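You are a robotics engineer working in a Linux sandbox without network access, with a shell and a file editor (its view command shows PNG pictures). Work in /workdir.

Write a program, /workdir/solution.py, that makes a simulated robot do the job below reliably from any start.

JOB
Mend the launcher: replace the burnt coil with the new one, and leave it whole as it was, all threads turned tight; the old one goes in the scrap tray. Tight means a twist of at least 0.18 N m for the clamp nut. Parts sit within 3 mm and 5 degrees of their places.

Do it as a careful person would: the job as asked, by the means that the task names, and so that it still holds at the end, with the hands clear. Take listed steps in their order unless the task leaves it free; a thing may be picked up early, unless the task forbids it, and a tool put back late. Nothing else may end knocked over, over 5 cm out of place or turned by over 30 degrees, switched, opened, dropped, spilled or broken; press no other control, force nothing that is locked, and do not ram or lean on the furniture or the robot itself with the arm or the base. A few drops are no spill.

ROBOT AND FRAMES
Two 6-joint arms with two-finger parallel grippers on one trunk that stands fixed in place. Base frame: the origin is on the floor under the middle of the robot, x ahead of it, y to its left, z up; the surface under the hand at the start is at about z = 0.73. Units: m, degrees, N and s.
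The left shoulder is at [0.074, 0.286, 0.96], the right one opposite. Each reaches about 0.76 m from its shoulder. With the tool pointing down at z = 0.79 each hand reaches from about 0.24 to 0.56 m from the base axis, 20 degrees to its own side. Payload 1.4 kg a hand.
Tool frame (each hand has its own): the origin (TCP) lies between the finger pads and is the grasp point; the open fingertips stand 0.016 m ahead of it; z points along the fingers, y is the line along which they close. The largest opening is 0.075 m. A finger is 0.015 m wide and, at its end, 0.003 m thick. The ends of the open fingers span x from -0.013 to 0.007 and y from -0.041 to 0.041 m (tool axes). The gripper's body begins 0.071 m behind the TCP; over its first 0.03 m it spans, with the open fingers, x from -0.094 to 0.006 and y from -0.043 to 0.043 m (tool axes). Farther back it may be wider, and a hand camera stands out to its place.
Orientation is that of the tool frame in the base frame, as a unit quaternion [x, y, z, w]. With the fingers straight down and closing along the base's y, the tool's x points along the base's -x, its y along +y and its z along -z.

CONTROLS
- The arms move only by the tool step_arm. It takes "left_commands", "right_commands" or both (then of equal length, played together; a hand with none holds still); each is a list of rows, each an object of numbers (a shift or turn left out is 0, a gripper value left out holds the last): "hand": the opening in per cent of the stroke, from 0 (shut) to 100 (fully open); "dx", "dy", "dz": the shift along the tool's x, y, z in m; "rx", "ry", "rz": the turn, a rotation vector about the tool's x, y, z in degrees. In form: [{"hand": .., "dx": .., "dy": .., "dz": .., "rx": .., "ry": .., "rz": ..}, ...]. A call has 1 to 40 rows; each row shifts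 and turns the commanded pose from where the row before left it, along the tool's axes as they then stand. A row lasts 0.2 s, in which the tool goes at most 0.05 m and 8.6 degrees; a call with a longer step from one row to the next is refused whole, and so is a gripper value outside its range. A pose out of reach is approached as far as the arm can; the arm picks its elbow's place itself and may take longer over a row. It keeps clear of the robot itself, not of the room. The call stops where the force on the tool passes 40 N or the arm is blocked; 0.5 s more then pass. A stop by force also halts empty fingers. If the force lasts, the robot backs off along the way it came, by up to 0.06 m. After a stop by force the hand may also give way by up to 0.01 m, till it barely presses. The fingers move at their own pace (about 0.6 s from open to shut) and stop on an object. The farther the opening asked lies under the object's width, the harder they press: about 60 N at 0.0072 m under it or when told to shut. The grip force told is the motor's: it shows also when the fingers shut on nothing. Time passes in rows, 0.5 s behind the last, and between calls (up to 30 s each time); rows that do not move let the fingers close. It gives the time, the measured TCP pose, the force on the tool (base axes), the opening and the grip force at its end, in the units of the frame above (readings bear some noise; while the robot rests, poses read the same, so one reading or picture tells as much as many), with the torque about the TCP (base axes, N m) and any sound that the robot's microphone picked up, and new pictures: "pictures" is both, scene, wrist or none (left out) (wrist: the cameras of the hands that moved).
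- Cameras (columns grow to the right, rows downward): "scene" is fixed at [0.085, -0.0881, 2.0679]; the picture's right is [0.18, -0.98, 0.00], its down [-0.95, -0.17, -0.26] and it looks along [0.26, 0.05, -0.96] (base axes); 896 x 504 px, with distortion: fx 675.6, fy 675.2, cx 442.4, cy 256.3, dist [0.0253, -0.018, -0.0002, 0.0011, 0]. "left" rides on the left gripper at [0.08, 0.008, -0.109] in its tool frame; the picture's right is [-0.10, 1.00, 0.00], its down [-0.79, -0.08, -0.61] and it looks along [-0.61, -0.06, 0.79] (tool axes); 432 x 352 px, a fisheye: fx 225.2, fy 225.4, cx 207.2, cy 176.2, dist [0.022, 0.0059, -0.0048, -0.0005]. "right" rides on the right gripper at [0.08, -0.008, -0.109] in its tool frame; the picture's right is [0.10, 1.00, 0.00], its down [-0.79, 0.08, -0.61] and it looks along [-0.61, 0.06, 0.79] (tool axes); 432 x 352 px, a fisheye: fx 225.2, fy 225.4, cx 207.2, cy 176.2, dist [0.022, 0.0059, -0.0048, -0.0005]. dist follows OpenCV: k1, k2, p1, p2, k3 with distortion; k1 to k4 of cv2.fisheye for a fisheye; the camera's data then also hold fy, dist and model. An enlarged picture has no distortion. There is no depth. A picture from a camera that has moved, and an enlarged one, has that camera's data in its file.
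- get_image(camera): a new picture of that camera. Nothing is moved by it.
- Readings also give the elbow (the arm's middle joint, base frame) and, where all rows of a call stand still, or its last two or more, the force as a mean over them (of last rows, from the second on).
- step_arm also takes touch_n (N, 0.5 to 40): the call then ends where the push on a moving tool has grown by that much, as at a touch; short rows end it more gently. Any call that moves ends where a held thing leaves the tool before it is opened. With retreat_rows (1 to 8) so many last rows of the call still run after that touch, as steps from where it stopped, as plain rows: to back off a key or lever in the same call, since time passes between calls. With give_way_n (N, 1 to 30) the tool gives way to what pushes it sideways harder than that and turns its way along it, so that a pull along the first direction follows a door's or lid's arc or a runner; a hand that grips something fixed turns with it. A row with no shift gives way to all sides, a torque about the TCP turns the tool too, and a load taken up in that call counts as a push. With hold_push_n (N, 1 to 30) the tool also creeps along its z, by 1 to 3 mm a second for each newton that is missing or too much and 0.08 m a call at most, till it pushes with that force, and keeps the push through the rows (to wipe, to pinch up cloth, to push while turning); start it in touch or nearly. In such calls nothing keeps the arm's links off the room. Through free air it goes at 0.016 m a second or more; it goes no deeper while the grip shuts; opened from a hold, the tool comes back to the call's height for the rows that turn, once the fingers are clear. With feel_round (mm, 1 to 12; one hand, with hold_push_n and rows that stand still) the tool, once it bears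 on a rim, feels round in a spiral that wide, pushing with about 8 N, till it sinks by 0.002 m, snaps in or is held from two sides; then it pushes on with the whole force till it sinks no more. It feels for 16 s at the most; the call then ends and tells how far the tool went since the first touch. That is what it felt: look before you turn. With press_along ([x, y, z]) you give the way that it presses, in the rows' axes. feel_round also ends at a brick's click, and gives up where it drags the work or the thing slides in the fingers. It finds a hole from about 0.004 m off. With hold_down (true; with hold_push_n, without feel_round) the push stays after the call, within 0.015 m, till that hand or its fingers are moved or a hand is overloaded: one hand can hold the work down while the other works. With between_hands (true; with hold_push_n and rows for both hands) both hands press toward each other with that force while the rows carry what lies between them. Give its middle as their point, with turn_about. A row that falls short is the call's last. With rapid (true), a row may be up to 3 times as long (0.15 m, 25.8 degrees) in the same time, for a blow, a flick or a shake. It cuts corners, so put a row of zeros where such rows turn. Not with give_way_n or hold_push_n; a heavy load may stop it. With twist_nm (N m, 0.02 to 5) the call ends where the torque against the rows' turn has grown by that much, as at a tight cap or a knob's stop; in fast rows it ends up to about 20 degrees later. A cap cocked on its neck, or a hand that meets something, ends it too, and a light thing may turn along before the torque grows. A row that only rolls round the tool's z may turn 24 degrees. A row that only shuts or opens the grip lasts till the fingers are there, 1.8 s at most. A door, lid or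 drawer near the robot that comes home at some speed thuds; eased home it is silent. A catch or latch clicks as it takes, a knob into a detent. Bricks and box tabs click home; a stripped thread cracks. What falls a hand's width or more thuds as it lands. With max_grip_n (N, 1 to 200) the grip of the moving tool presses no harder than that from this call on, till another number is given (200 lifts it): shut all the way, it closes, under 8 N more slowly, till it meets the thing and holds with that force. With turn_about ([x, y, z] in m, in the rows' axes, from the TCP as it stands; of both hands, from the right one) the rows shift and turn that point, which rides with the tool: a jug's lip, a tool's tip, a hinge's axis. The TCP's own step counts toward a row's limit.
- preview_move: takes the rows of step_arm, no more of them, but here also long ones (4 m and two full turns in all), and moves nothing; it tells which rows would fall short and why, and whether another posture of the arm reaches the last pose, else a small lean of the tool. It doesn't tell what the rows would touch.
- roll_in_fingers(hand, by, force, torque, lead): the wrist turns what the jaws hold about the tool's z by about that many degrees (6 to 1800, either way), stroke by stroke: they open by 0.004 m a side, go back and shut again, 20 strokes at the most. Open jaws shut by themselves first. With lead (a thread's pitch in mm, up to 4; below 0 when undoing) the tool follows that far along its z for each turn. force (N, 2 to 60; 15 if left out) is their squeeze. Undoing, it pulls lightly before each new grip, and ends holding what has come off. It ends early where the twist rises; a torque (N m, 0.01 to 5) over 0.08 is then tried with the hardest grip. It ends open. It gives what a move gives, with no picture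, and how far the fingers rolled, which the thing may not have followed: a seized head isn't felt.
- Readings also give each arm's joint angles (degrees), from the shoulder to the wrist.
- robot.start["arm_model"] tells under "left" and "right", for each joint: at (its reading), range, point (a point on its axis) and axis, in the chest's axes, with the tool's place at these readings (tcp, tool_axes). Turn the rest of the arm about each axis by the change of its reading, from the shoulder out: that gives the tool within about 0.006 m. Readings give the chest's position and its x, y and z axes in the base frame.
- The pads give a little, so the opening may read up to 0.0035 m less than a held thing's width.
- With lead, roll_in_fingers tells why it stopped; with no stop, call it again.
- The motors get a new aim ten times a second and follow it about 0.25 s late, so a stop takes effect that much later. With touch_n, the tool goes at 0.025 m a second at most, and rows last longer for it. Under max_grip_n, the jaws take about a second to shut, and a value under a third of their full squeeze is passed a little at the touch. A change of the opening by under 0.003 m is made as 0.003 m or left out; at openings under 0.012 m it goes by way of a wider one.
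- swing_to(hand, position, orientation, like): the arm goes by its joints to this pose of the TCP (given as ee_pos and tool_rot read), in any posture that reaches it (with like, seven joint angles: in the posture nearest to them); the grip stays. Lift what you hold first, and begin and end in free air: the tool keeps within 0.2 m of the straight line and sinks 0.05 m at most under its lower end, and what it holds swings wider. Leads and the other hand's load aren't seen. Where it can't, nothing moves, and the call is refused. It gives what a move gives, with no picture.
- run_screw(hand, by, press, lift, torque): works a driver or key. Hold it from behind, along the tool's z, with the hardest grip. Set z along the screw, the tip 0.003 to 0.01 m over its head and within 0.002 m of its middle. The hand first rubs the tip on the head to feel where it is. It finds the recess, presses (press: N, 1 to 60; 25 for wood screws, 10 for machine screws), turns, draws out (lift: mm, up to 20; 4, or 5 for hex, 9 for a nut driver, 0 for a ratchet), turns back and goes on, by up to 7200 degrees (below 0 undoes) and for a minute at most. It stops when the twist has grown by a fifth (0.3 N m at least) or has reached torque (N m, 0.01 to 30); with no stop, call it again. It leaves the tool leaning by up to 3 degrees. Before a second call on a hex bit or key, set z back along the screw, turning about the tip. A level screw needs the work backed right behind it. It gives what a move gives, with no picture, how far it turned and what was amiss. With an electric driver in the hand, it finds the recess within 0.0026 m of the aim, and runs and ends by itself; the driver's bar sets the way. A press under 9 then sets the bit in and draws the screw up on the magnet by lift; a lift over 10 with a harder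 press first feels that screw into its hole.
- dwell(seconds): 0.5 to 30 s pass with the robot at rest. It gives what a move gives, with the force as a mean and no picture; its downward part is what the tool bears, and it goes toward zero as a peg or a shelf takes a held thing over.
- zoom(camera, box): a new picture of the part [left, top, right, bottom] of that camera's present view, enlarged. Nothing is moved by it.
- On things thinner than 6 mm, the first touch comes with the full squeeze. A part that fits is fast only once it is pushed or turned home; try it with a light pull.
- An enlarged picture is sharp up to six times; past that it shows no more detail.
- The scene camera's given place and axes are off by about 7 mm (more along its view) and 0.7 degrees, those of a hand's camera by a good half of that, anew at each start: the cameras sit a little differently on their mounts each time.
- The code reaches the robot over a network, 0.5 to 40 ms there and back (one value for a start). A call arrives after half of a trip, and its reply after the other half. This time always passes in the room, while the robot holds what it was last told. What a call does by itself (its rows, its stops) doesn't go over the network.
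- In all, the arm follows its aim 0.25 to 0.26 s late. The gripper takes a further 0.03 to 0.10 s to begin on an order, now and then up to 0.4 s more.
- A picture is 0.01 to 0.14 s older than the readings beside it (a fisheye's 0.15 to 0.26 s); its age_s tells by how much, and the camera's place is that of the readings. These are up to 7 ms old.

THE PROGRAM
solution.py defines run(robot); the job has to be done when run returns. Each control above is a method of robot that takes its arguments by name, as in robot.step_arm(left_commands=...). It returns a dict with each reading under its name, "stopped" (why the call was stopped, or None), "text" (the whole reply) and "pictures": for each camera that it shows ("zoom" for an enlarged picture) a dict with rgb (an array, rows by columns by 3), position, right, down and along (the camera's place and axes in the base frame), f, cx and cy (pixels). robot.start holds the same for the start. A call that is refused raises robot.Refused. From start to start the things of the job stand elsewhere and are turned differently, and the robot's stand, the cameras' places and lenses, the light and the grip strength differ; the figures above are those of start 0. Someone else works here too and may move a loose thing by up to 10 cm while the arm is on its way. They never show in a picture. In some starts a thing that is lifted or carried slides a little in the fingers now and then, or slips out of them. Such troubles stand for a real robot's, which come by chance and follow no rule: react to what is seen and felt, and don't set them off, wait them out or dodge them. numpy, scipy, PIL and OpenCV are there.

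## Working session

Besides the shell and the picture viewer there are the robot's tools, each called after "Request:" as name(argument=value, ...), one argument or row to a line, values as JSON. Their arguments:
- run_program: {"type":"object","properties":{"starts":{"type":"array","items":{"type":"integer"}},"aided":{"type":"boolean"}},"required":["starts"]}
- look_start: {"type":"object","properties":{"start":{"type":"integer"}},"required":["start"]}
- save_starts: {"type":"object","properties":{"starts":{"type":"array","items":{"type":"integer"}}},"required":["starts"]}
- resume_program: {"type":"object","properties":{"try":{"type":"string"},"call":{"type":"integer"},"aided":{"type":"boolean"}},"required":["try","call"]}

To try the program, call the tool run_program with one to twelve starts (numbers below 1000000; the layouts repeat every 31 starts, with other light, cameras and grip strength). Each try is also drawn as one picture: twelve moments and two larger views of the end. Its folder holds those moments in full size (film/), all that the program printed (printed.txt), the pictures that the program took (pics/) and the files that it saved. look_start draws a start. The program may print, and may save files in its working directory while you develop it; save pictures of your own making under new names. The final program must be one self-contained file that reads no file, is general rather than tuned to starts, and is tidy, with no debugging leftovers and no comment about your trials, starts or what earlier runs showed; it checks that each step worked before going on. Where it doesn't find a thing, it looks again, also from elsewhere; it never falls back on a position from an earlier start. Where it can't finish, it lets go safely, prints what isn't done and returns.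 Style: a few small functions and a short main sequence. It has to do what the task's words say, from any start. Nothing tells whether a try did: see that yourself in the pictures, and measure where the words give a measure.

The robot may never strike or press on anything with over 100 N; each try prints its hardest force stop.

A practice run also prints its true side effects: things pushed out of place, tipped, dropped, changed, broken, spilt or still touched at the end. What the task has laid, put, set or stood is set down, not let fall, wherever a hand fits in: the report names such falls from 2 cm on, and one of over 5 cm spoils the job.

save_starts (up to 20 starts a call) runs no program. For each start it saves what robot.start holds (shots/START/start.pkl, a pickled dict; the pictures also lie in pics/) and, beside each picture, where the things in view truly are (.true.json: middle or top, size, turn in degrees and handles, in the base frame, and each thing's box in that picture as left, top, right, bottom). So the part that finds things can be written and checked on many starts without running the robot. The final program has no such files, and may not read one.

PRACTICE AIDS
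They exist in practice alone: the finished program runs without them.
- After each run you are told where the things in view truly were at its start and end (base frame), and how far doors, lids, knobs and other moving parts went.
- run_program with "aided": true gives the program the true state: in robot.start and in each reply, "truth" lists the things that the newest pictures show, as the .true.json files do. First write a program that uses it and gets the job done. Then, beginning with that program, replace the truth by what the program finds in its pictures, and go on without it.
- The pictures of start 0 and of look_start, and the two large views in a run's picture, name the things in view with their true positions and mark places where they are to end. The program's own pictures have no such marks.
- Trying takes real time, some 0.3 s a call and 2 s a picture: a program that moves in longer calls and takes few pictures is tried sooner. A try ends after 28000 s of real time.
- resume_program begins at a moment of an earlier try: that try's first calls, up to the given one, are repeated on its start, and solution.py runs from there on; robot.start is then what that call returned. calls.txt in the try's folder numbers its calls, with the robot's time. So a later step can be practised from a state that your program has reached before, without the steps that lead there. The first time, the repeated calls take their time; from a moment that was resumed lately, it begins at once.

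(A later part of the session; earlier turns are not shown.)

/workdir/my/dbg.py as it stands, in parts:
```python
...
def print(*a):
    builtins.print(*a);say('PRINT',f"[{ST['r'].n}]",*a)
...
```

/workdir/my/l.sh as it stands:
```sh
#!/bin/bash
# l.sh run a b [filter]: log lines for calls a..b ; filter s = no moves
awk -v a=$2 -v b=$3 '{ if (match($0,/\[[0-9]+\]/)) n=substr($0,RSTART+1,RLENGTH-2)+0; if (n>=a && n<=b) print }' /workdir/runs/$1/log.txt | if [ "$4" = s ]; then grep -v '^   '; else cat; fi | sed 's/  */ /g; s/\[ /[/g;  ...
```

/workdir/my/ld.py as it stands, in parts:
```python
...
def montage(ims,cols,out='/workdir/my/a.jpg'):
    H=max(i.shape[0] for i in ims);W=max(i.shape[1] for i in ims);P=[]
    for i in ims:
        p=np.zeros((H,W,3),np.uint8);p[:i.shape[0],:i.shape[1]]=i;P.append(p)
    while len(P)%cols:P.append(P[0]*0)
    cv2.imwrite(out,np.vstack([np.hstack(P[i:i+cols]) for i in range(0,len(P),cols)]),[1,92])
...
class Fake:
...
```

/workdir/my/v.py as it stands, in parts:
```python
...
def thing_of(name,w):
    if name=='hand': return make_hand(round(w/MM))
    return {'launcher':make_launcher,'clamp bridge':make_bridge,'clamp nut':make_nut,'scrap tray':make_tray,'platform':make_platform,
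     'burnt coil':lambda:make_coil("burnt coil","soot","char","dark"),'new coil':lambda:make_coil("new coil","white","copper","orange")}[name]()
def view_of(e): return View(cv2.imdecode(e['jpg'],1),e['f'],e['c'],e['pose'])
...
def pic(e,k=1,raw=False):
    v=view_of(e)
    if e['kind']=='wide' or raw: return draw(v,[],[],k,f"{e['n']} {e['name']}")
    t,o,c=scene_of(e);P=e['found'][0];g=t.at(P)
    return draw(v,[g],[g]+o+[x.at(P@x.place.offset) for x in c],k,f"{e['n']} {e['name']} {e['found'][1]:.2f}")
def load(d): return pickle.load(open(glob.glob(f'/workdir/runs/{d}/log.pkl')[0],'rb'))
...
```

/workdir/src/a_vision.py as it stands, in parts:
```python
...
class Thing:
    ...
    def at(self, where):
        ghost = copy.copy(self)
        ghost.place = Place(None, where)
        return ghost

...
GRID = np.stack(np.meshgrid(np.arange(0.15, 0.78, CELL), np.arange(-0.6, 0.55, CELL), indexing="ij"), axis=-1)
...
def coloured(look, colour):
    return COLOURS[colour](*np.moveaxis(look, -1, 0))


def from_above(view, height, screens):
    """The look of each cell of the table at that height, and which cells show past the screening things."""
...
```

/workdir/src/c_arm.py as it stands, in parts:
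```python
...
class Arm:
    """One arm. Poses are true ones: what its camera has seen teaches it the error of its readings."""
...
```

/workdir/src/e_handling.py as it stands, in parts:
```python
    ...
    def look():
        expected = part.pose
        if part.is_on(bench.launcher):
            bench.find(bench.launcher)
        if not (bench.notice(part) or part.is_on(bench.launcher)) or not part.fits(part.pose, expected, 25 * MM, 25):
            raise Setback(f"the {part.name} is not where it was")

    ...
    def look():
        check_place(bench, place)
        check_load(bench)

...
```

```bash
cd /workdir; W=230 my/l.sh 015_start2 84 125
```

```text
 see[84] clamp nut 0.89 g=1 d=[0.4 0.1 -0.2 -0. 0.1 0.] at [414.4 -162.2 77.4] h=1 tilt=0.1 f=1274 0.1s [([0.414, -0.17, 0.81], -99.0, 0), ([0.506, -0.17, 0.804], -90.0, 0)]
 -> raised 5.53
 [85] r t=131 n=10 p=[414. -166.5 88.4] h=101 lag=[-0.8 -0.4 -0.2 0. -0.7 -0.1] f=[-2.9 -0.5 0.3] m=[0. -0.05 0.] w=26.2 g=21.4 
 [86] r t=131 n=1 p=[414. -166.6 89.1] h=101 lag=[-0.8 -0.5 -1. -0.1 -0.6 -0.] f=[-1.3 -0.5 0.3] m=[0. -0.07 -0.08] w=26.2 g=21.6 
 [87] r t=132 n=1 p=[413.9 -166.3 90.5] h=101 lag=[-0.9 -0.2 -1.1 -0.1 -0.6 -0.] f=[-1.7 0.1 0.] m=[-0.01 -0.04 -0.01] w=26.2 g=21.7 
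 [88] r t=133 n=1 p=[414. -166.6 90.7] h=101 lag=[-0.8 -0.5 -2.4 -0.1 -0.6 -0.] f=[0.1 -0.1 0.2] m=[-0.02 -0.01 -0.02] w=26.2 g=21.4 
 [89] r t=134 n=1 p=[412.3 -167.3 91.9] h=101 lag=[-2.5 -1.2 -2.8 -0.2 -0.1 0.] f=[-0.1 -0.5 -1.5] m=[-0.02 -0.03 0.02] w=26.2 g=21.4 
 [90] r t=134 n=1 p=[411.8 -167.4 93.8] h=101 lag=[-3. -1.3 -2.5 -0.2 0.1 -0.] f=[-0.7 0.6 -1.9] m=[-0.02 -0.04 -0.01] w=26.2 g=21.1 
 [91] r t=135 n=1 p=[412.1 -167.3 94.8] h=101 lag=[-2.7 -1.2 -3. -0.2 0.1 -0.] f=[0.1 0.5 -0.8] m=[-0.02 -0.02 -0.02] w=26.2 g=20.8 
 [92] r t=136 n=1 p=[408.4 -168.2 107.8] h=101 lag=[-3.8 -0.8 -2. 0.1 0.1 -0.1] f=[-1.5 -0.6 -1.] m=[0.02 -0.01 0.01] w=26.0 g=34.2 
bring[92] [330. -261. 9.] h=-0 tilt=0.0
 [93] r t=140 n=17 p=[322.7 -260.7 49.] h=11 lag=[-3.1 0.4 -0.6 0.1 0.1 0.5] f=[-1.1 -0.1 2.2] m=[0. 0.05 -0.01] w=26.0 g=34.3 
 wide[95] f=169
 see[96] clamp nut 0.94 g=5 d=[0.1 0.7 0.2 -1. -0.2 0.] at [326.7 -259.9 38.5] h=-90 tilt=0.9 f=1163 0.2s [([0.326, -0.264, 0.77], -9.0, 1), ([0.506, -0.17, 0.804], -90.0, 0)]
 [97] r t=143 n=3 p=[322.6 -262.5 35.1] h=11 lag=[-3.2 -0.6 -0.3 -0. 0.1 -0.1] f=[-0.8 -0.9 2.4] m=[-0.05 0.03 0.02] w=26.0 g=33.9 
 [98] r t=144 n=1 p=[323.7 -262.1 32.1] h=11 lag=[-4.6 -0.7 -1.3 -0.1 0.4 -0.2] f=[-2.3 -0.2 1.8] m=[-0.04 0.02 -0.03] w=26.0 g=33.7 
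 [99] r t=144 n=1 p=[324.7 -261.9 30.4] h=11 lag=[-4.6 -0.6 -1. -0.1 0.6 -0.1] f=[-1.8 0.8 0.7] m=[-0.03 0.07 0.01] w=26.0 g=33.8 
 [100] r t=145 n=1 p=[325.3 -262.3 28.2] h=11 lag=[-4.5 -1. -1.2 -0.1 0.7 -0.2] f=[-1.8 0.8 1.] m=[-0.05 0.04 -0.05] w=26.0 g=34.2 
 [101] r t=146 n=1 p=[326.8 -261.6 26.7] h=11 lag=[-3.3 -0.4 -0.5 0. 0.1 -0.1] f=[-2.3 0. 1.5] m=[0.02 -0.01 0.04] w=26.0 g=33.6 
 [102] r t=146 n=1 p=[325.8 -261.8 24.3] h=11 lag=[-3.8 -0.6 -0.9 0.2 0. 0.] f=[-0.6 0.9 1.] m=[0. 0.04 0.02] w=26.0 g=33.9 
 [103] r t=147 n=1 p=[325. -261.5 22.4] h=11 lag=[-4.5 -0.2 -0.9 0.1 0.2 0.1] f=[-1.1 -1.1 1.3] m=[0.04 0.03 0.03] w=26.0 g=34.2 
 [104] r t=148 n=1 p=[325.5 -261.7 20.1] h=11 lag=[-4.4 -0.3 -1.1 0.1 0.2 0.2] f=[0.2 0.4 2.2] m=[0.03 0.06 0.] w=26.0 g=33.8 
 [105] r t=149 n=1 p=[325.7 -262.5 18.9] h=11 lag=[-4.3 -0.9 -0.3 0.2 0.1 0.1] f=[-4.7 1.2 14.3] m=[-0.07 0.17 -0.04] w=26.0 g=33.9 
release[105] [330. -261. 9.] h=-0 tilt=0.0
 [106] r t=150 n=0 p=[325.3 -261.5 18.7] h=11 lag=[-4.7 -0. -0.6 0.4 0.5 0.2] f=[-0.1 0.6 4.9] m=[-0.13 0.07 -0.04] w=39.1 g=0.1 stopped in row 1 (right hand): the force on the tool passed its limit at 40 N (the readings are from 
PRINT [106] Trying again: the right arm: stopped in row 1 (right hand): the force on the tool passed its limit at 40 N (the readings are from after the stop).
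back_off[106]
 [107] r t=151 n=3 p=[325.3 -261.5 18.7] h=11 lag=[0. 0. 0. 0. 0. 0.] f=[-0.2 -0.1 4.4] m=[-0.14 0.07 -0.03] w=39.1 g=0.1 stops so far: 1, the hardest at 40 N
 [108] r t=152 n=4 p=[325.8 -260.5 43.1] h=11 lag=[0.5 1. -0.6 0.2 -0. -0.1] f=[0.4 -0.1 -1.8] m=[0.03 -0.03 0.] w=52.1 g=0.0 stops so far: 1, the hardest at 40 N
 see[110] clamp nut 0.83 g=1 d=[0.1 -0. 1.1 -0.5 0.3 0.] at [330.1 -261. 10.2] h=0 tilt=0.6 f=943 0.1s [([0.33, -0.266, 0.741], -10.0, 0), ([0.506, -0.17, 0.804], -90.0, 0)]
plan[110] clamp nut 
 -> right hold 0 [330. -261. 9.] h=-0 tilt=0.0 0.0s
approach[110] clamp nut 
 [111] r t=155 n=5 p=[326.7 -260.5 66.8] h=0 lag=[0.4 0.5 0.7 -0.1 -0.2 0.3] f=[0. 0. 1.6] m=[-0.02 0.05 0.01] w=52.1 g=0.0 stops so far: 1, the hardest at 40 N
 [112] r t=156 n=0 p=[326.7 -260.9 66.3] h=-0 lag=[0.4 -0. 0.2 0. -0.1 -0.] f=[-1.5 -0.7 1.] m=[-0.03 0. -0.02] w=39.9 g=0.1 stops so far: 1, the hardest at 40 N
 see[114] clamp nut 0.75 g=1 d=[0.1 -0.4 -0.1 0.3 0. -0.] at [330.2 -261.4 10.1] h=0 tilt=0.4 f=1137 0.1s [([0.33, -0.266, 0.741], -10.0, 0), ([0.506, -0.17, 0.804], -90.0, 0)]
 [115] r t=158 n=1 p=[326.6 -261.8 41.5] h=-0 lag=[0.1 -0.4 0.5 -0.2 -0.1 -0.1] f=[-1.4 -0.2 2.] m=[-0.02 0.05 -0.03] w=39.9 g=0.1 stops so far: 1, the hardest at 40 N
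 see[117] clamp nut 0.85 g=1 d=[-0.2 0.3 -0.6 -0.1 0. 0.] at [330. -261.1 9.5] h=0 tilt=0.5 f=1092 0.1s [([0.33, -0.266, 0.741], -10.0, 0), ([0.506, -0.17, 0.804], -90.0, 0)]
 [118] r t=160 n=1 p=[326.4 -261.5 37.] h=-0 lag=[-0.2 -0.7 -0. -0.3 -0.2 -0.3] f=[0. 0.2 1.1] m=[-0.05 0.05 -0.01] w=39.9 g=0.0 stops so far: 1, the hardest at 40 N
 [119] r t=161 n=1 p=[325.9 -261.5 33.1] h=0 lag=[-0.6 -1. -0. -0.2 0.2 -0.1] f=[-1.1 0.9 0.6] m=[-0.02 0.04 -0.01] w=39.9 g=0.1 stops so far: 1, the hardest at 40 N
 [120] r t=162 n=1 p=[326.2 -261.1 29.4] h=0 lag=[-0.4 -0.8 0.4 -0. 0.2 0.1] f=[-1.2 0.1 1.7] m=[0. 0.05 -0.02] w=39.9 g=0.0 stops so far: 1, the hardest at 40 N
 [121] r t=162 n=1 p=[326.8 -260.9 25.4] h=0 lag=[0.1 -0.6 0.5 0. -0.2 0.] f=[-1.3 -0.2 0.1] m=[0.03 -0.05 0.08] w=39.9 g=0.1 stops so far: 1, the hardest at 40 N
 [122] r t=163 n=1 p=[326.2 -260.9 21.3] h=-0 lag=[-0.2 -0.5 0.4 0.1 -0.1 -0.1] f=[-0.6 -0.1 1.8] m=[-0.03 0.03 0.02] w=39.9 g=0.0 stops so far: 1, the hardest at 40 N
 [123] r t=164 n=1 p=[325.8 -261.2 20.3] h=-0 lag=[-0.7 -0.8 0.4 0.2 -0. -0.1] f=[-1.1 -0.4 0.9] m=[-0.03 0.02 -0.01] w=39.9 g=0.1 stops so far: 1, the hardest at 40 N
grasp[123] clamp nut 
 [124] r t=165 n=0 p=[326.3 -261.3 20.1] h=-0 lag=[-0.2 -0.9 0.2 0.1 -0.2 -0.1] f=[-3.8 -0.7 7.7] m=[0.03 -0.04 -0.03] w=26.0 g=35.7 stops so far: 1, the hardest at 40 N
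 [125] r t=166 n=5 p=[325.7 -262.2 39.6] h=-0 lag=[-0.5 -0.9 -0.4 -0. 0. 0.] f=[-0.2 0.3 -2.2] m=[-0.03 -0.05 0.01] w=26.0 g=36.3 stops so far: 1, the hardest at 40 N
bring[125] [330. -261. 9.] h=-0 tilt=0.0
```

View /workdir/runs/015_start2/film.png

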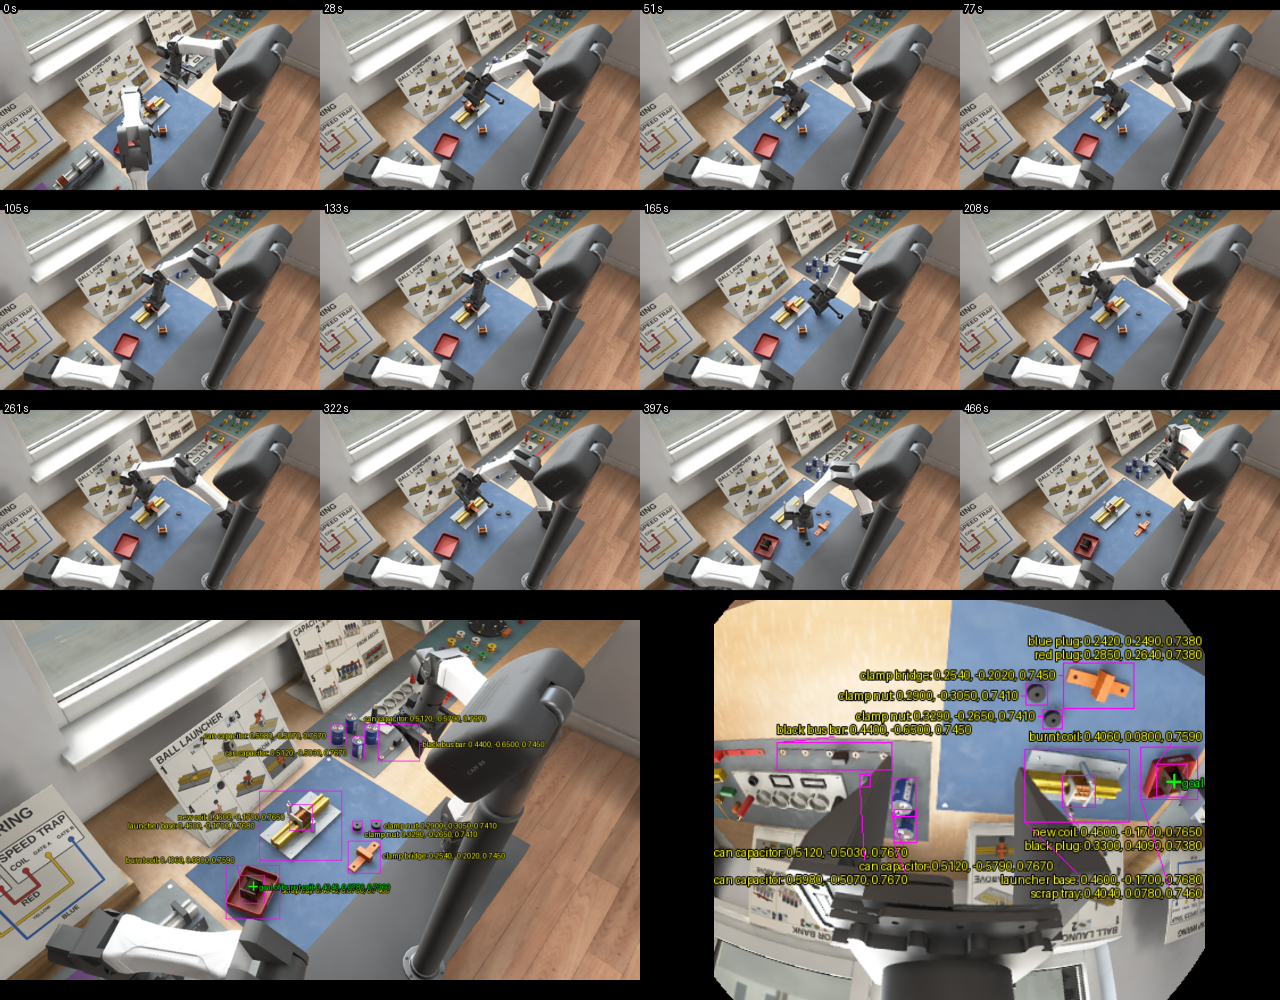

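```bash
cd /workdir; W=200 my/l.sh 015_start5 100 135 | head -50; echo ...; W=200 my/l.sh 015_start5 185 208
```

```text
 [100] r t=155 n=0 p=[428.8 -323.5 19.6] h=-6 lag=[-0.3 -0.4 4.3 0.4 0. 0.1] f=[0.9 0. 0.9] m=[-0.01 0.04 0.01] w=38.9 g=0.1 
 [101] r t=156 n=3 p=[428.5 -324.8 43.8] h=-6 lag=[-0.3 -1.3 -0.9 0. 0. -0.1] f=[-0.1 0.3 -1.7] m=[-0.02 -0.04 -0.03] w=38.9 g=0.0 
persist[101] take_off clamp nut [608.9 -217.8 77.9] h=1 tilt=0.0
unscrew[101] clamp nut [608.9 -217.8 77.9] h=1 tilt=0.0
 see[103] launcher 0.90 g=1 d=[0.2 -2.2 0.7 0. 0. 0.2] at [563. -220.5 0.7] h=1 tilt=0.1 f=300 0.2s [([0.56, -0.22, 0.768], -90.0, 0)]
plan[103] clamp nut 
 -> right hold 0 [608.9 -217.8 71.9] h=1 tilt=0.0 0.0s
 [104] r t=160 n=13 p=[606.8 -215.3 109.3] h=-51 lag=[0.3 -0.5 1.5 0.3 -0.1 0.4] f=[-2.6 -0.8 0.2] m=[0.02 0.01 0.02] w=38.9 g=0.0 
 see[106] launcher 0.83 g=1 d=[1.5 0.1 1.3 0.1 -0.2 0.1] at [564.3 -218.1 1.3] h=1 tilt=0.2 f=155 0.2s [([0.56, -0.22, 0.768], -90.0, 0)]
 [107] r t=166 n=19 p=[607.5 -222.3 109.3] h=63 lag=[0.3 -1.1 1.4 -0.4 -0.4 -0.3] f=[-7.1 0. -0.9] m=[0. 0.01 -0.04] w=38.9 g=0.1 
 see[109] launcher 0.82 g=1 d=[0.6 -1.4 0.8 -0.1 -0.2 0.] at [563.4 -219.6 0.8] h=1 tilt=0.2 f=162 0.2s [([0.56, -0.22, 0.768], -90.0, 0)]
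approach[109] clamp nut 
 [110] r t=170 n=11 p=[605.5 -218.2 127.4] h=1 lag=[0.4 -0.3 -0.4 0.4 -0.1 0.4] f=[-1.5 0.2 -1.3] m=[0.05 -0.02 0.04] w=38.9 g=0.0 
 [111] r t=171 n=0 p=[605.6 -218.2 127.5] h=1 lag=[0.5 -0.3 -0.3 0.4 -0.2 0.5] f=[-0.8 -0.9 -1.] m=[0.05 -0.07 0.02] w=38.9 g=0.1 
 see[113] launcher 0.83 g=1 d=[0.1 0.4 1.4 -0.1 0. 0.1] at [563. -217.9 1.4] h=1 tilt=0.1 f=211 0.3s [([0.56, -0.22, 0.768], -90.0, 0)]
 see[114] clamp nut 0.90 g=1 d=[-0.5 0.1 0.4 -0.1 0.2 0.] at [608.4 -217.8 72.3] h=1 tilt=0.2 f=1134 0.1s [([0.428, -0.323, 0.741], -83.0, 0), ([0.606, -0.22, 0.804], -90.0, 0)]
 [115] r t=173 n=1 p=[604.6 -218.5 106.5] h=1 lag=[-0.5 -0.7 3.6 0.4 -0.2 0.4] f=[-0.4 -0.8 2.3] m=[-0.01 0.01 0.04] w=38.9 g=0.0 
 see[117] launcher 0.89 g=1 d=[-0.2 0.3 -0.8 -0.1 0.1 -0.1] at [562.7 -217.9 -0.8] h=0 tilt=0.1 f=211 0.3s [([0.56, -0.22, 0.768], -90.0, 0)]
 see[118] clamp nut 0.89 g=1 d=[-0.4 0.1 0.2 -0. 0.1 0.] at [608.5 -217.7 72.1] h=1 tilt=0.1 f=1103 0.1s [([0.428, -0.323, 0.741], -83.0, 0), ([0.606, -0.22, 0.804], -90.0, 0)]
 [119] r t=176 n=1 p=[604.7 -218. 101.1] h=1 lag=[-0.7 -0.5 1.6 0.2 0.1 0.5] f=[-6.5 -0.5 0.3] m=[0.02 0.01 0.02] w=38.9 g=0.1 
 [120] r t=176 n=1 p=[605.3 -218. 98.4] h=1 lag=[-0.2 -0.6 2.9 0.2 0.1 0.5] f=[-0.4 0.4 1.1] m=[0.03 0.03 0.07] w=38.9 g=0.0 
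 [121] r t=177 n=1 p=[604.2 -218.2 91.] h=1 lag=[-1.3 -0.8 -0.6 0.1 0.2 0.5] f=[5. 0.7 -1.] m=[0.02 0.01 0.04] w=38.9 g=0.1 
 [122] r t=178 n=1 p=[605.2 -217.4 89.7] h=1 lag=[-0.7 -0.2 2.1 0.1 -0. 0.6] f=[-2.1 -1. 1.] m=[0. 0.05 0.03] w=38.9 g=0.0 
 [123] r t=179 n=1 p=[605.7 -218.1 86.1] h=0 lag=[-0.1 -0.7 2.5 0.2 -0.2 0.4] f=[1. 0.3 2.4] m=[-0.01 0.03 0.02] w=38.9 g=0.1 
 [124] r t=180 n=1 p=[605.4 -217.6 83.5] h=0 lag=[-0. -0.3 3.2 0.3 -0.3 0.4] f=[0.4 -0.6 0.7] m=[0. 0.06 0.03] w=38.9 g=0.1 
 [125] r t=181 n=3 p=[606.3 -215. 84.4] h=-51 lag=[-0.2 -0.1 1.6 0.3 -0.3 0.5] f=[-5.4 -1.7 0.4] m=[0.04 -0.04 0.04] w=38.9 g=0.1 
raised[125] clamp nut [608.9 -217.8 77.9] h=1 tilt=0.0
 see[127] launcher 0.83 g=1 d=[-0. 0.2 -0.2 0. -0. -0.] at [562.8 -218.1 -0.2] h=1 tilt=0.0 f=158 0.2s [([0.56, -0.22, 0.768], -90.0, 0)]
 see[128] clamp nut 0.90 g=1 d=[-0.2 0.2 0.2 0. 0. -0.] at [608.7 -217.6 72.1] h=1 tilt=0.0 f=1259 0.1s [([0.428, -0.323, 0.741], -83.0, 0), ([0.606, -0.22, 0.804], -90.0, 0)]
 -> raised 0.22
 [129] r t=185 n=6 p=[607.8 -220.8 85.1] h=63 lag=[0.6 0.4 1.8 0.5 -0.1 -0.9] f=[-7.8 0.3 0.] m=[0.01 -0.16 -0.07] w=25.9 g=36.3 
 [130] r t=188 n=6 p=[606.2 -214.6 86.1] h=-51 lag=[-0.2 0.2 2.8 0.3 -0.3 0.3] f=[-5.9 -1.2 -0.4] m=[0.04 -0.01 0.04] w=40.0 g=0.1 
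 [131] r t=188 n=1 p=[606.4 -214.7 84.] h=-51 lag=[-0.2 0.3 2.7 0.4 -0.5 0.5] f=[-3.2 -1.2 1.1] m=[0.04 0.01 0.03] w=40.0 g=0.1 
 [132] r t=191 n=6 p=[607.5 -221. 84.5] h=63 lag=[0.3 0.2 0.8 0.2 -0.4 -0.6] f=[8.5 0.6 1.8] m=[0.03 0.64 -0.01] w=25.9 g=36.5 
 [133] r t=194 n=6 p=[606.4 -214.6 85.4] h=-51 lag=[-0. 0.2 1.8 0.4 -0.2 0.5] f=[0.8 -1.2 -0.1] m=[0.03 0.04 0.02] w=40.0 g=0.1 
 [134] r t=196 n=6 p=[607.2 -220.8 85.7] h=63 lag=[0.1 0.4 1.7 0.6 0.2 -0.7] f=[-4.8 -0.5 -0.4] m=[0.17 0.12 -0.09] w=25.9 g=34.8 
 [135] r t=199 n=6 p=[606.6 -215.9 85.6] h=-51 lag=[0.1 -1.1 1.6 0.3 -0.2 0.4] f=[-6.7 -1.6 -0.1] m=[0.04 -0.05 0.02] w=40.0 g=0.2 
raised[135] clamp nut [608.9 -217.8 77.9] h=1 tilt=0.0
...
 [185] r t=287 n=1 p=[605.8 -214.7 88.5] h=-51 lag=[-1.5 0.1 2. 0.2 -0.1 0.3] f=[-4.8 -0.8 -0.2] m=[0.05 -0.01 0.] w=40.0 g=0.1 
 [186] r t=290 n=6 p=[607. -221.7 87.8] h=63 lag=[-0.3 -0.4 -1.1 -0.1 -0.2 -0.5] f=[-5.2 -0.7 -4.] m=[0.08 0.17 -0.06] w=26.3 g=25.3 
 [187] r t=291 n=1 p=[607.1 -221.5 88.1] h=63 lag=[-0.2 -0.2 -2.3 -0.1 -0.2 -0.5] f=[-5.1 0. -5.5] m=[0.07 0.02 -0.07] w=26.3 g=25.9 
 [188] r t=292 n=1 p=[607.2 -221.5 88.3] h=63 lag=[-0.1 -0.2 -0.6 -0.2 -0.3 -0.6] f=[10. 0.4 1.6] m=[0.07 0.41 0.04] w=26.3 g=25.9 
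 [189] r t=294 n=6 p=[604.3 -214.8 91.3] h=-51 lag=[-2.2 0.1 2.4 0.3 -0.2 0.3] f=[-5.6 -1.7 -0.9] m=[0.06 -0.03 0.02] w=40.3 g=0.1 
 [190] r t=295 n=1 p=[607.3 -214.2 89.1] h=-51 lag=[-0.8 0.7 2. 0.3 -0.1 0.3] f=[-5.6 -1.7 -0.1] m=[0.04 0.02 0.05] w=40.3 g=0.2 
raised[190] clamp nut [608.9 -217.8 77.9] h=1 tilt=0.0
 see[192] launcher 0.82 g=1 d=[-0.1 0.3 -0.1 0.1 0. 0.] at [562.8 -217.9 -0.1] h=1 tilt=0.1 f=158 0.3s [([0.56, -0.22, 0.768], -90.0, 0)]
 see[193] clamp nut 0.92 g=1 d=[-0.1 0.3 0. 0. 0. 0.] at [608.7 -217.5 77.9] h=1 tilt=0.0 f=1245 0.1s [([0.428, -0.323, 0.741], -83.0, 0), ([0.606, -0.22, 0.809], 163.0, 0)]
 -> raised 6.03
 [194] r t=299 n=6 p=[606. -221.9 91.3] h=63 lag=[-1.2 -0.5 2.1 -0.2 -0.5 -0.2] f=[-6.6 0.3 0.1] m=[-0.06 0. -0.04] w=26.6 g=20.2 
 [195] r t=300 n=1 p=[605.6 -222.3 92.2] h=63 lag=[-1.6 -0.9 1.5 -0.3 -0.3 -0.2] f=[-5.2 -0.2 -0.3] m=[0.01 -0.01 -0.03] w=26.6 g=21.2 
 [196] r t=301 n=1 p=[606.6 -222. 94.5] h=63 lag=[-0.5 -0.7 2.3 -0.2 -0.5 -0.2] f=[2.7 0.6 0.] m=[-0.02 0.01 -0.03] w=26.6 g=20.7 
 [197] r t=301 n=1 p=[606. -222.2 94.1] h=63 lag=[-1.1 -0.9 0.4 -0.3 -0.3 -0.2] f=[-3.2 0.2 -0.9] m=[-0.02 0. -0.03] w=26.6 g=20.8 
 [198] r t=302 n=1 p=[605.2 -222.5 94.4] h=63 lag=[-1.9 -1.1 -0.8 -0.3 -0.2 -0.1] f=[1.2 0.1 -0.9] m=[0.02 0. 0.] w=26.6 g=20.2 
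 [199] r t=303 n=1 p=[604.8 -222.2 95.4] h=63 lag=[-2.3 -0.8 -1.3 -0.2 -0.1 -0.3] f=[-1.9 0. -1.3] m=[-0.03 -0.02 -0.05] w=26.6 g=20.5 
 [200] r t=304 n=1 p=[605.4 -222. 97.8] h=63 lag=[-1.7 -0.7 -0.4 -0.3 -0.2 -0.1] f=[-2.4 -0.3 -1.1] m=[-0.05 -0.01 0.03] w=26.6 g=21.2 
 [201] r t=305 n=1 p=[603.1 -222.4 110.9] h=63 lag=[-2.3 -0.3 -1.9 0. 0.2 -0.1] f=[5.2 -0.4 -0.9] m=[0.02 -0.03 0.01] w=26.3 g=40.5 
bring[201] [387. -291. 9.] h=-0 tilt=0.0
 [202] r t=308 n=14 p=[380.1 -290.6 53.5] h=3 lag=[-1.9 -0.1 1.5 0.4 -0.2 0.3] f=[0.3 1. 1.6] m=[0. 0.06 -0.01] w=26.3 g=40.3 
 wide[204] f=169
 see[205] clamp nut 0.94 g=5 d=[-1. 0.6 6. -0.3 -0.4 -0.] at [383.8 -290.4 46.4] h=-60 tilt=0.4 f=1163 0.2s [([0.428, -0.323, 0.741], -83.0, 0), ([0.381, -0.29, 0.78], -142.0, 1)]
PRINT [205] Trying again: the clamp nut cannot be put down as it lies in the fingers.
back_off[205]
 [206] r t=311 n=3 p=[379.8 -290.6 53.3] h=3 lag=[-2.2 -0.1 1.3 0.4 -0.1 0.4] f=[-0.3 0.9 1.1] m=[0.03 0.02 0.04] w=26.3 g=40.6 
 [207] r t=312 n=4 p=[377.7 -290.8 78.1] h=3 lag=[-2.1 -0.2 -0.2 -0.1 0. -0.1] f=[1.2 -0.1 -2.1] m=[-0.02 -0.04 -0.02] w=26.3 g=41.1 
PRINT [207] Trying again: there is nowhere to put the clamp nut.
back_off[207]
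 [208] r t=313 n=3 p=[377.8 -290.9 78.1] h=3 lag=[-2. -0.3 -0.2 -0.1 0. -0.1] f=[0.4 1.2 -1.8] m=[-0.04 -0.05 -0.02] w=26.3 g=40.7 
```

```bash
cd /workdir; W=200 my/l.sh 015_start0 195 228; cat my/v.py; cat my/ld.py
```

```text
 [195] r t=295 n=3 p=[352. -218.1 49.8] h=11 lag=[2.3 2.3 1.7 0.2 0.1 0.2] f=[0. -0.6 -1.2] m=[0.05 0.01 -0.01] w=39.1 g=0.1 
persist[195] set_aside clamp bridge
 see[197] launcher 0.90 g=1 d=[2.1 -0.1 4.8 -0.3 -0.4 0.8] at [465.1 -167.7 4.8] h=2 tilt=0.5 f=329 0.2s [([0.46, -0.17, 0.768], -90.0, 0)]
plan[197] clamp bridge 
 -> right hold 0 [282. -150. 13.2] h=90 tilt=0.0 0.1s
approach[197] clamp bridge 
 [198] r t=298 n=9 p=[461.3 -164.5 129.] h=1 lag=[2.2 3. 2.9 0.4 0. 0.5] f=[-3.3 -2.1 0.2] m=[-0.01 -0.01 -0.01] w=39.1 g=0.0 
 [199] r t=299 n=0 p=[461.6 -165. 129.] h=1 lag=[2.4 2.5 2.9 -0. -0.1 0.2] f=[-1.1 -1. 1.1] m=[0.02 0. 0.05] w=59.0 g=0.0 
 see[201] launcher 0.95 g=1 d=[-2. -0.4 -0.7 -0.1 0.2 -0.4] at [460.9 -168. -0.7] h=1 tilt=0.2 f=240 0.3s [([0.46, -0.17, 0.768], -90.0, 0)]
 see[202] clamp bridge 0.89 g=1 d=[-0.3 0.6 -0.3 -0. 1.3 0.5] at [462.7 -166.9 69.6] h=1 tilt=1.3 f=441 0.1s [([0.46, -0.17, 0.802], -89.0, 0)]
 [203] r t=302 n=1 p=[461.2 -165.3 104.9] h=1 lag=[2.1 2.2 3.8 0.1 -0.2 0.4] f=[0.3 -0.6 1.] m=[-0.03 0.04 0.] w=59.0 g=0.0 
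 see[205] launcher 0.95 g=1 d=[-0.2 -0.7 -0.2 -0.1 -0.1 -0.1] at [462.8 -168.2 -0.2] h=1 tilt=0.1 f=216 0.3s [([0.46, -0.17, 0.768], -90.0, 0)]
 see[206] clamp bridge 0.86 g=1 d=[-0.3 0.5 -0.1 0. 1.2 0.6] at [462.7 -167.1 69.8] h=2 tilt=1.2 f=420 0.1s [([0.46, -0.17, 0.802], -89.0, 0)]
 [207] r t=304 n=1 p=[459.6 -166.5 100.2] h=1 lag=[2. 2.6 3. 0.1 -0.1 0.5] f=[-2.9 0.5 0.6] m=[0. 0.04 0.03] w=59.0 g=0.1 
 [208] r t=305 n=1 p=[459.8 -167.1 96.4] h=1 lag=[2.4 2.6 3.2 0.2 -0.2 0.5] f=[0.6 0.9 1.6] m=[-0.03 -0.02 0.01] w=59.0 g=0.0 
 [209] r t=306 n=1 p=[459.7 -167.3 91.6] h=1 lag=[2.6 2.6 2.4 0.3 -0.1 0.5] f=[-0.4 -0.1 0.9] m=[-0.02 0.05 -0.02] w=59.0 g=0.0 
 [210] r t=306 n=1 p=[458.8 -167.8 87.5] h=1 lag=[1.9 2.3 2.3 -0.1 -0.1 0.4] f=[0.2 0.1 1.7] m=[-0.01 0.08 0.01] w=59.0 g=0.0 
 [211] r t=307 n=1 p=[459.5 -167.3 83.8] h=1 lag=[2.4 2.7 2.6 -0.2 -0. 0.2] f=[-0.2 0. 1.3] m=[0.02 0.05 -0.03] w=59.0 g=0.1 
 [212] r t=308 n=1 p=[459.4 -168.3 81.2] h=1 lag=[2.5 1.8 2.8 0. 0.1 0.] f=[0.5 0.6 0.2] m=[-0.06 0.03 -0.04] w=59.0 g=0.0 
grasp[212] clamp bridge 
 [213] r t=309 n=0 p=[459.3 -167.9 81.3] h=1 lag=[2.4 2.2 2.9 0. 0.1 0.] f=[0.3 0.4 1.3] m=[0.02 0.05 -0.04] w=45.4 g=35.4 
 [214] r t=311 n=5 p=[461.6 -166.6 101.3] h=1 lag=[2.4 1.3 0.1 -0.1 0.1 0.2] f=[0.6 -0.3 -1.] m=[0.01 -0.03 -0.01] w=45.4 g=35.0 
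bring[214] [282. -150. 13.2] h=90 tilt=0.0
 [215] r t=315 n=17 p=[284.2 -152.2 56.2] h=90 lag=[2.2 1.5 1.8 -0.4 -0.2 -0.2] f=[0.4 -1.1 0.4] m=[-0.04 0.04 -0.03] w=45.1 g=34.3 
 wide[217] f=169
PRINT [217] Trying again: the place for the clamp bridge has changed.
back_off[217]
 [218] r t=317 n=3 p=[284. -152.4 56.1] h=90 lag=[2. 1.4 1.7 -0.4 -0.2 -0.2] f=[0.2 -0.6 0.1] m=[-0.03 -0.01 -0.01] w=45.1 g=33.9 
 [219] r t=318 n=4 p=[285.9 -151.3 81.2] h=90 lag=[2. 1. 0.2 -0. 0. 0.] f=[1.2 0.5 -1.4] m=[0.03 0. 0.01] w=45.1 g=33.7 
bring[219] [423. -360. 13.2] h=-0 tilt=0.0
 [220] r t=322 n=15 p=[423.4 -358.3 55.] h=0 lag=[3.9 2.1 0.4 0.2 -0. 0.5] f=[0.8 -0.1 1.4] m=[0.01 0.02 0.07] w=45.1 g=34.4 
 wide[222] f=169
PRINT [222] Trying again: the place for the clamp bridge has changed.
back_off[222]
 [223] r t=325 n=3 p=[423. -358.4 54.7] h=0 lag=[3.5 2. 0.1 0.2 -0. 0.5] f=[-0.5 -0.2 0.7] m=[0.03 0.06 0.05] w=45.1 g=34.2 
 [224] r t=326 n=4 p=[426.3 -356.5 79.4] h=0 lag=[3.4 1.8 -0.2 0.1 0.1 -0.] f=[-0.2 -1. -1.7] m=[0. 0.01 0.03] w=45.1 g=34.0 
bring[224] [315. -42. 13.2] h=40 tilt=0.0
 [225] r t=330 n=19 p=[315.6 -43.3 56.8] h=40 lag=[3.5 1.1 2.4 0.1 0.3 0.1] f=[-0.3 0.4 1.3] m=[0.01 0.06 0.01] w=45.1 g=34.3 
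 wide[227] f=169
PRINT [227] Trying again: the place for the clamp bridge has changed.
back_off[227]
 [228] r t=333 n=3 p=[314.4 -43.7 55.6] h=40 lag=[2.3 0.7 1.2 0. 0.3 0.2] f=[0.7 0.8 -0.6] m=[-0.01 0.03 -0.01] w=45.1 g=33.9 
# usage: v.py rundir n1 n2 ... | a-b | bad   -> my/a.jpg ; env K scale, C cols
import sys;sys.path.insert(0,'/workdir/my')
from ld import *
def thing_of(name,w):
    if name=='hand': return make_hand(round(w/MM))
    return {'launcher':make_launcher,'clamp bridge':make_bridge,'clamp nut':make_nut,'scrap tray':make_tray,'platform':make_platform,
     'burnt coil':lambda:make_coil("burnt coil","soot","char","dark"),'new coil':lambda:make_coil("new coil","white","copper","orange")}[name]()
def view_of(e): return View(cv2.imdecode(e['jpg'],1),e['f'],e['c'],e['pose'])
def scene_of(e):
    t=thing_of(e['name'],e['w']);o=[thing_of(n,e['w']).at(p) for n,p in e['others']];c=[]
    for n,p in e['carried']:
        x=thing_of(n,e['w']);x.place=Place(t,p);c.append(x)
    return t,o,c
def pic(e,k=1,raw=False):
    v=view_of(e)
    if e['kind']=='wide' or raw: return draw(v,[],[],k,f"{e['n']} {e['name']}")
    t,o,c=scene_of(e);P=e['found'][0];g=t.at(P)
    return draw(v,[g],[g]+o+[x.at(P@x.place.offset) for x in c],k,f"{e['n']} {e['name']} {e['found'][1]:.2f}")
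def load(d): return pickle.load(open(glob.glob(f'/workdir/runs/{d}/log.pkl')[0],'rb'))
if __name__=='__main__':
    L=[e for e in load(sys.argv[1]) if 'jpg' in e];sel=[]
    for a in sys.argv[2:]:
        if a=='bad': sel+=[e for e in L if e['kind']=='see' and e['found'][1]<.6]
        elif '-' in a: x,y=map(int,a.split('-'));sel+=[e for e in L if x<=e['n']<=y]
        else: sel+=[e for e in L if e['n']==int(a)]
    sel=sel[:int(os.environ.get('N',12))]
    montage([pic(e,float(os.environ.get('K',1)),'RAW' in os.environ) for e in sel],min(len(sel),int(os.environ.get('C',4))));print(len(sel))
# loads the concatenated sources into the caller's namespace: from ld import *
import os;os.environ["OMP_NUM_THREADS"]=os.environ["OPENBLAS_NUM_THREADS"]="1"
import glob,pickle,sys,time,json,os
sys.path.insert(0,'/workdir/my')
_src=''.join(open(f).read() for f in sorted(glob.glob('/workdir/src/[a-z]_*.py')))
open('/tmp/allsrc.py','w').write(_src)
exec(compile(_src,'/tmp/allsrc.py','exec'))
np.set_printoptions(precision=2,suppress=True,linewidth=200)
def V(e): c=e['c'];return View(c['rgb'],c['f'],(c['cx'],c['cy']),e['pose'])
def draw(v,traced,things,k=2,txt=''):
    im=cv2.resize(v.rgb[...,::-1].astype(np.uint8),None,fx=k,fy=k,interpolation=cv2.INTER_CUBIC)
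    for t in traced:
        P,a,c=outline(v,t,[o for o in things if o is not t])
        if len(P):
            uv=v.project(P);m,w=find_edges(v,uv,a,c,2)
            for p,mm,ww in zip(uv,m,w):
                cv2.circle(im,tuple(np.round(((p+.5)*k-.5)*16).astype(int).tolist()),int(10*k),(0,255,0) if abs(mm)<1 and ww>.1 else (255,0,255),-1,cv2.LINE_AA,4)
    cv2.putText(im,txt,(4,16),0,.5,(0,0,0),3);cv2.putText(im,txt,(4,16),0,.5,(0,255,255),1)
    return im
def montage(ims,cols,out='/workdir/my/a.jpg'):
    H=max(i.shape[0] for i in ims);W=max(i.shape[1] for i in ims);P=[]
    for i in ims:
        p=np.zeros((H,W,3),np.uint8);p[:i.shape[0],:i.shape[1]]=i;P.append(p)
    while len(P)%cols:P.append(P[0]*0)
    cv2.imwrite(out,np.vstack([np.hstack(P[i:i+cols]) for i in range(0,len(P),cols)]),[1,92])
def tw(T): return to_twist(T)/np.repeat([MM,DEG],3)
def mmdeg(v): return np.round(v/np.repeat([MM,DEG],3),1)
class Fake:
    def __init__(s,k): s.start=pickle.load(open(f'/workdir/shots/{k}/start.pkl','rb'))
```

```bash
cd /workdir/my; cat > w.py <<'E'
import sys
from v import *
L=[e for e in load(sys.argv[1]) if e['kind']=='wide']
ns=[int(a) for a in sys.argv[2:]]
print([e['n'] for e in L])
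ims=[];ms=[]
for e in L:
    if e['n'] in ns:
        ims.append(pic(e));b=np.unpackbits(e['bare'])[:GRID.shape[0]*GRID.shape[1]].reshape(GRID.shape[:2])
        v=view_of(e);look,seen=from_above(v,0,[thing_of(n,e['w']).at(p) for n,p in e['others']])
        m=coloured(cv2.medianBlur(look.astype(np.float32),3),'mat')
        im=np.dstack([b*120+(seen&m)*130,seen*60+0,(seen&~m)*255]).astype(np.uint8)[::-1,::-1]
        ms.append(np.ascontiguousarray(im))
montage(ims+ms,len(ims))
E
python3 w.py 015_start0 217 222 227
```

```text
[6, 8, 10, 85, 183, 217, 222, 227, 232, 237, 242, 247, 252, 257]
```

View /workdir/my/a.jpg

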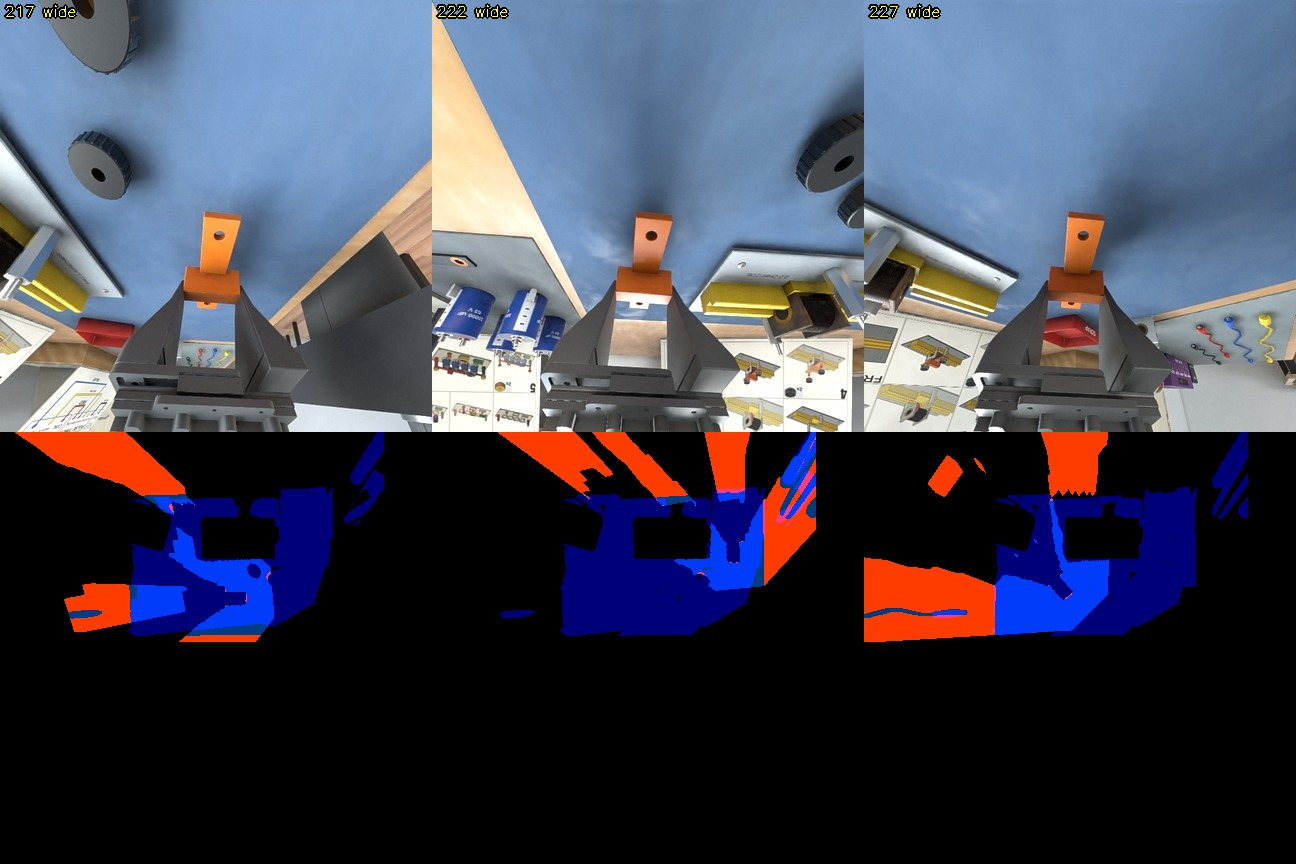

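```bash
cd /workdir; ls runs/015_start3/film; python3 -c "
import cv2,glob,numpy as np
fs=sorted(glob.glob('runs/015_start5/film/*'))
print(cv2.imread(fs[0]).shape)
ims=[cv2.imread(f) for f in fs[1:7]]
h,w=ims[0].shape[:2]
c=[cv2.resize(i[int(h*.1):int(h*.7),int(w*.3):int(w*.7)],None,fx=2,fy=2,interpolation=cv2.INTER_CUBIC) for i in ims]
cv2.imwrite('my/a.jpg',np.vstack([np.hstack(c[:3]),np.hstack(c[3:])]))
"; cd my; python3 -c "
from ld import *
a=Arm(Fake(0),'right');print(np.degrees(a.limits),a.pivots,a.axes)"
```

```text
00_0s.png
01_39s.png
02_66s.png
03_108s.png
04_156s.png
05_196s.png
06_276s.png
07_343s.png
08_470s.png
09_646s.png
10_716s.png
11_828s.png
(400, 640, 3)
[[-148.  173.]
 [ -88.  118.]
 [   2.  175.]
 [ -88.   88.]
 [   2.  178.]
 [-118.  118.]] [[ 0.06 -0.3   0.92]
 [ 0.07 -0.31  0.96]
 [ 0.09 -0.32  1.22]
 [ 0.27 -0.49  1.23]
 [ 0.3  -0.52  1.16]
 [ 0.27 -0.49  1.12]] [[ 0.    0.    1.  ]
 [ 0.67  0.74  0.  ]
 [ 0.67  0.74  0.  ]
 [ 0.67  0.74  0.  ]
 [-0.74  0.67 -0.  ]
 [-0.   -0.01 -1.  ]]
```

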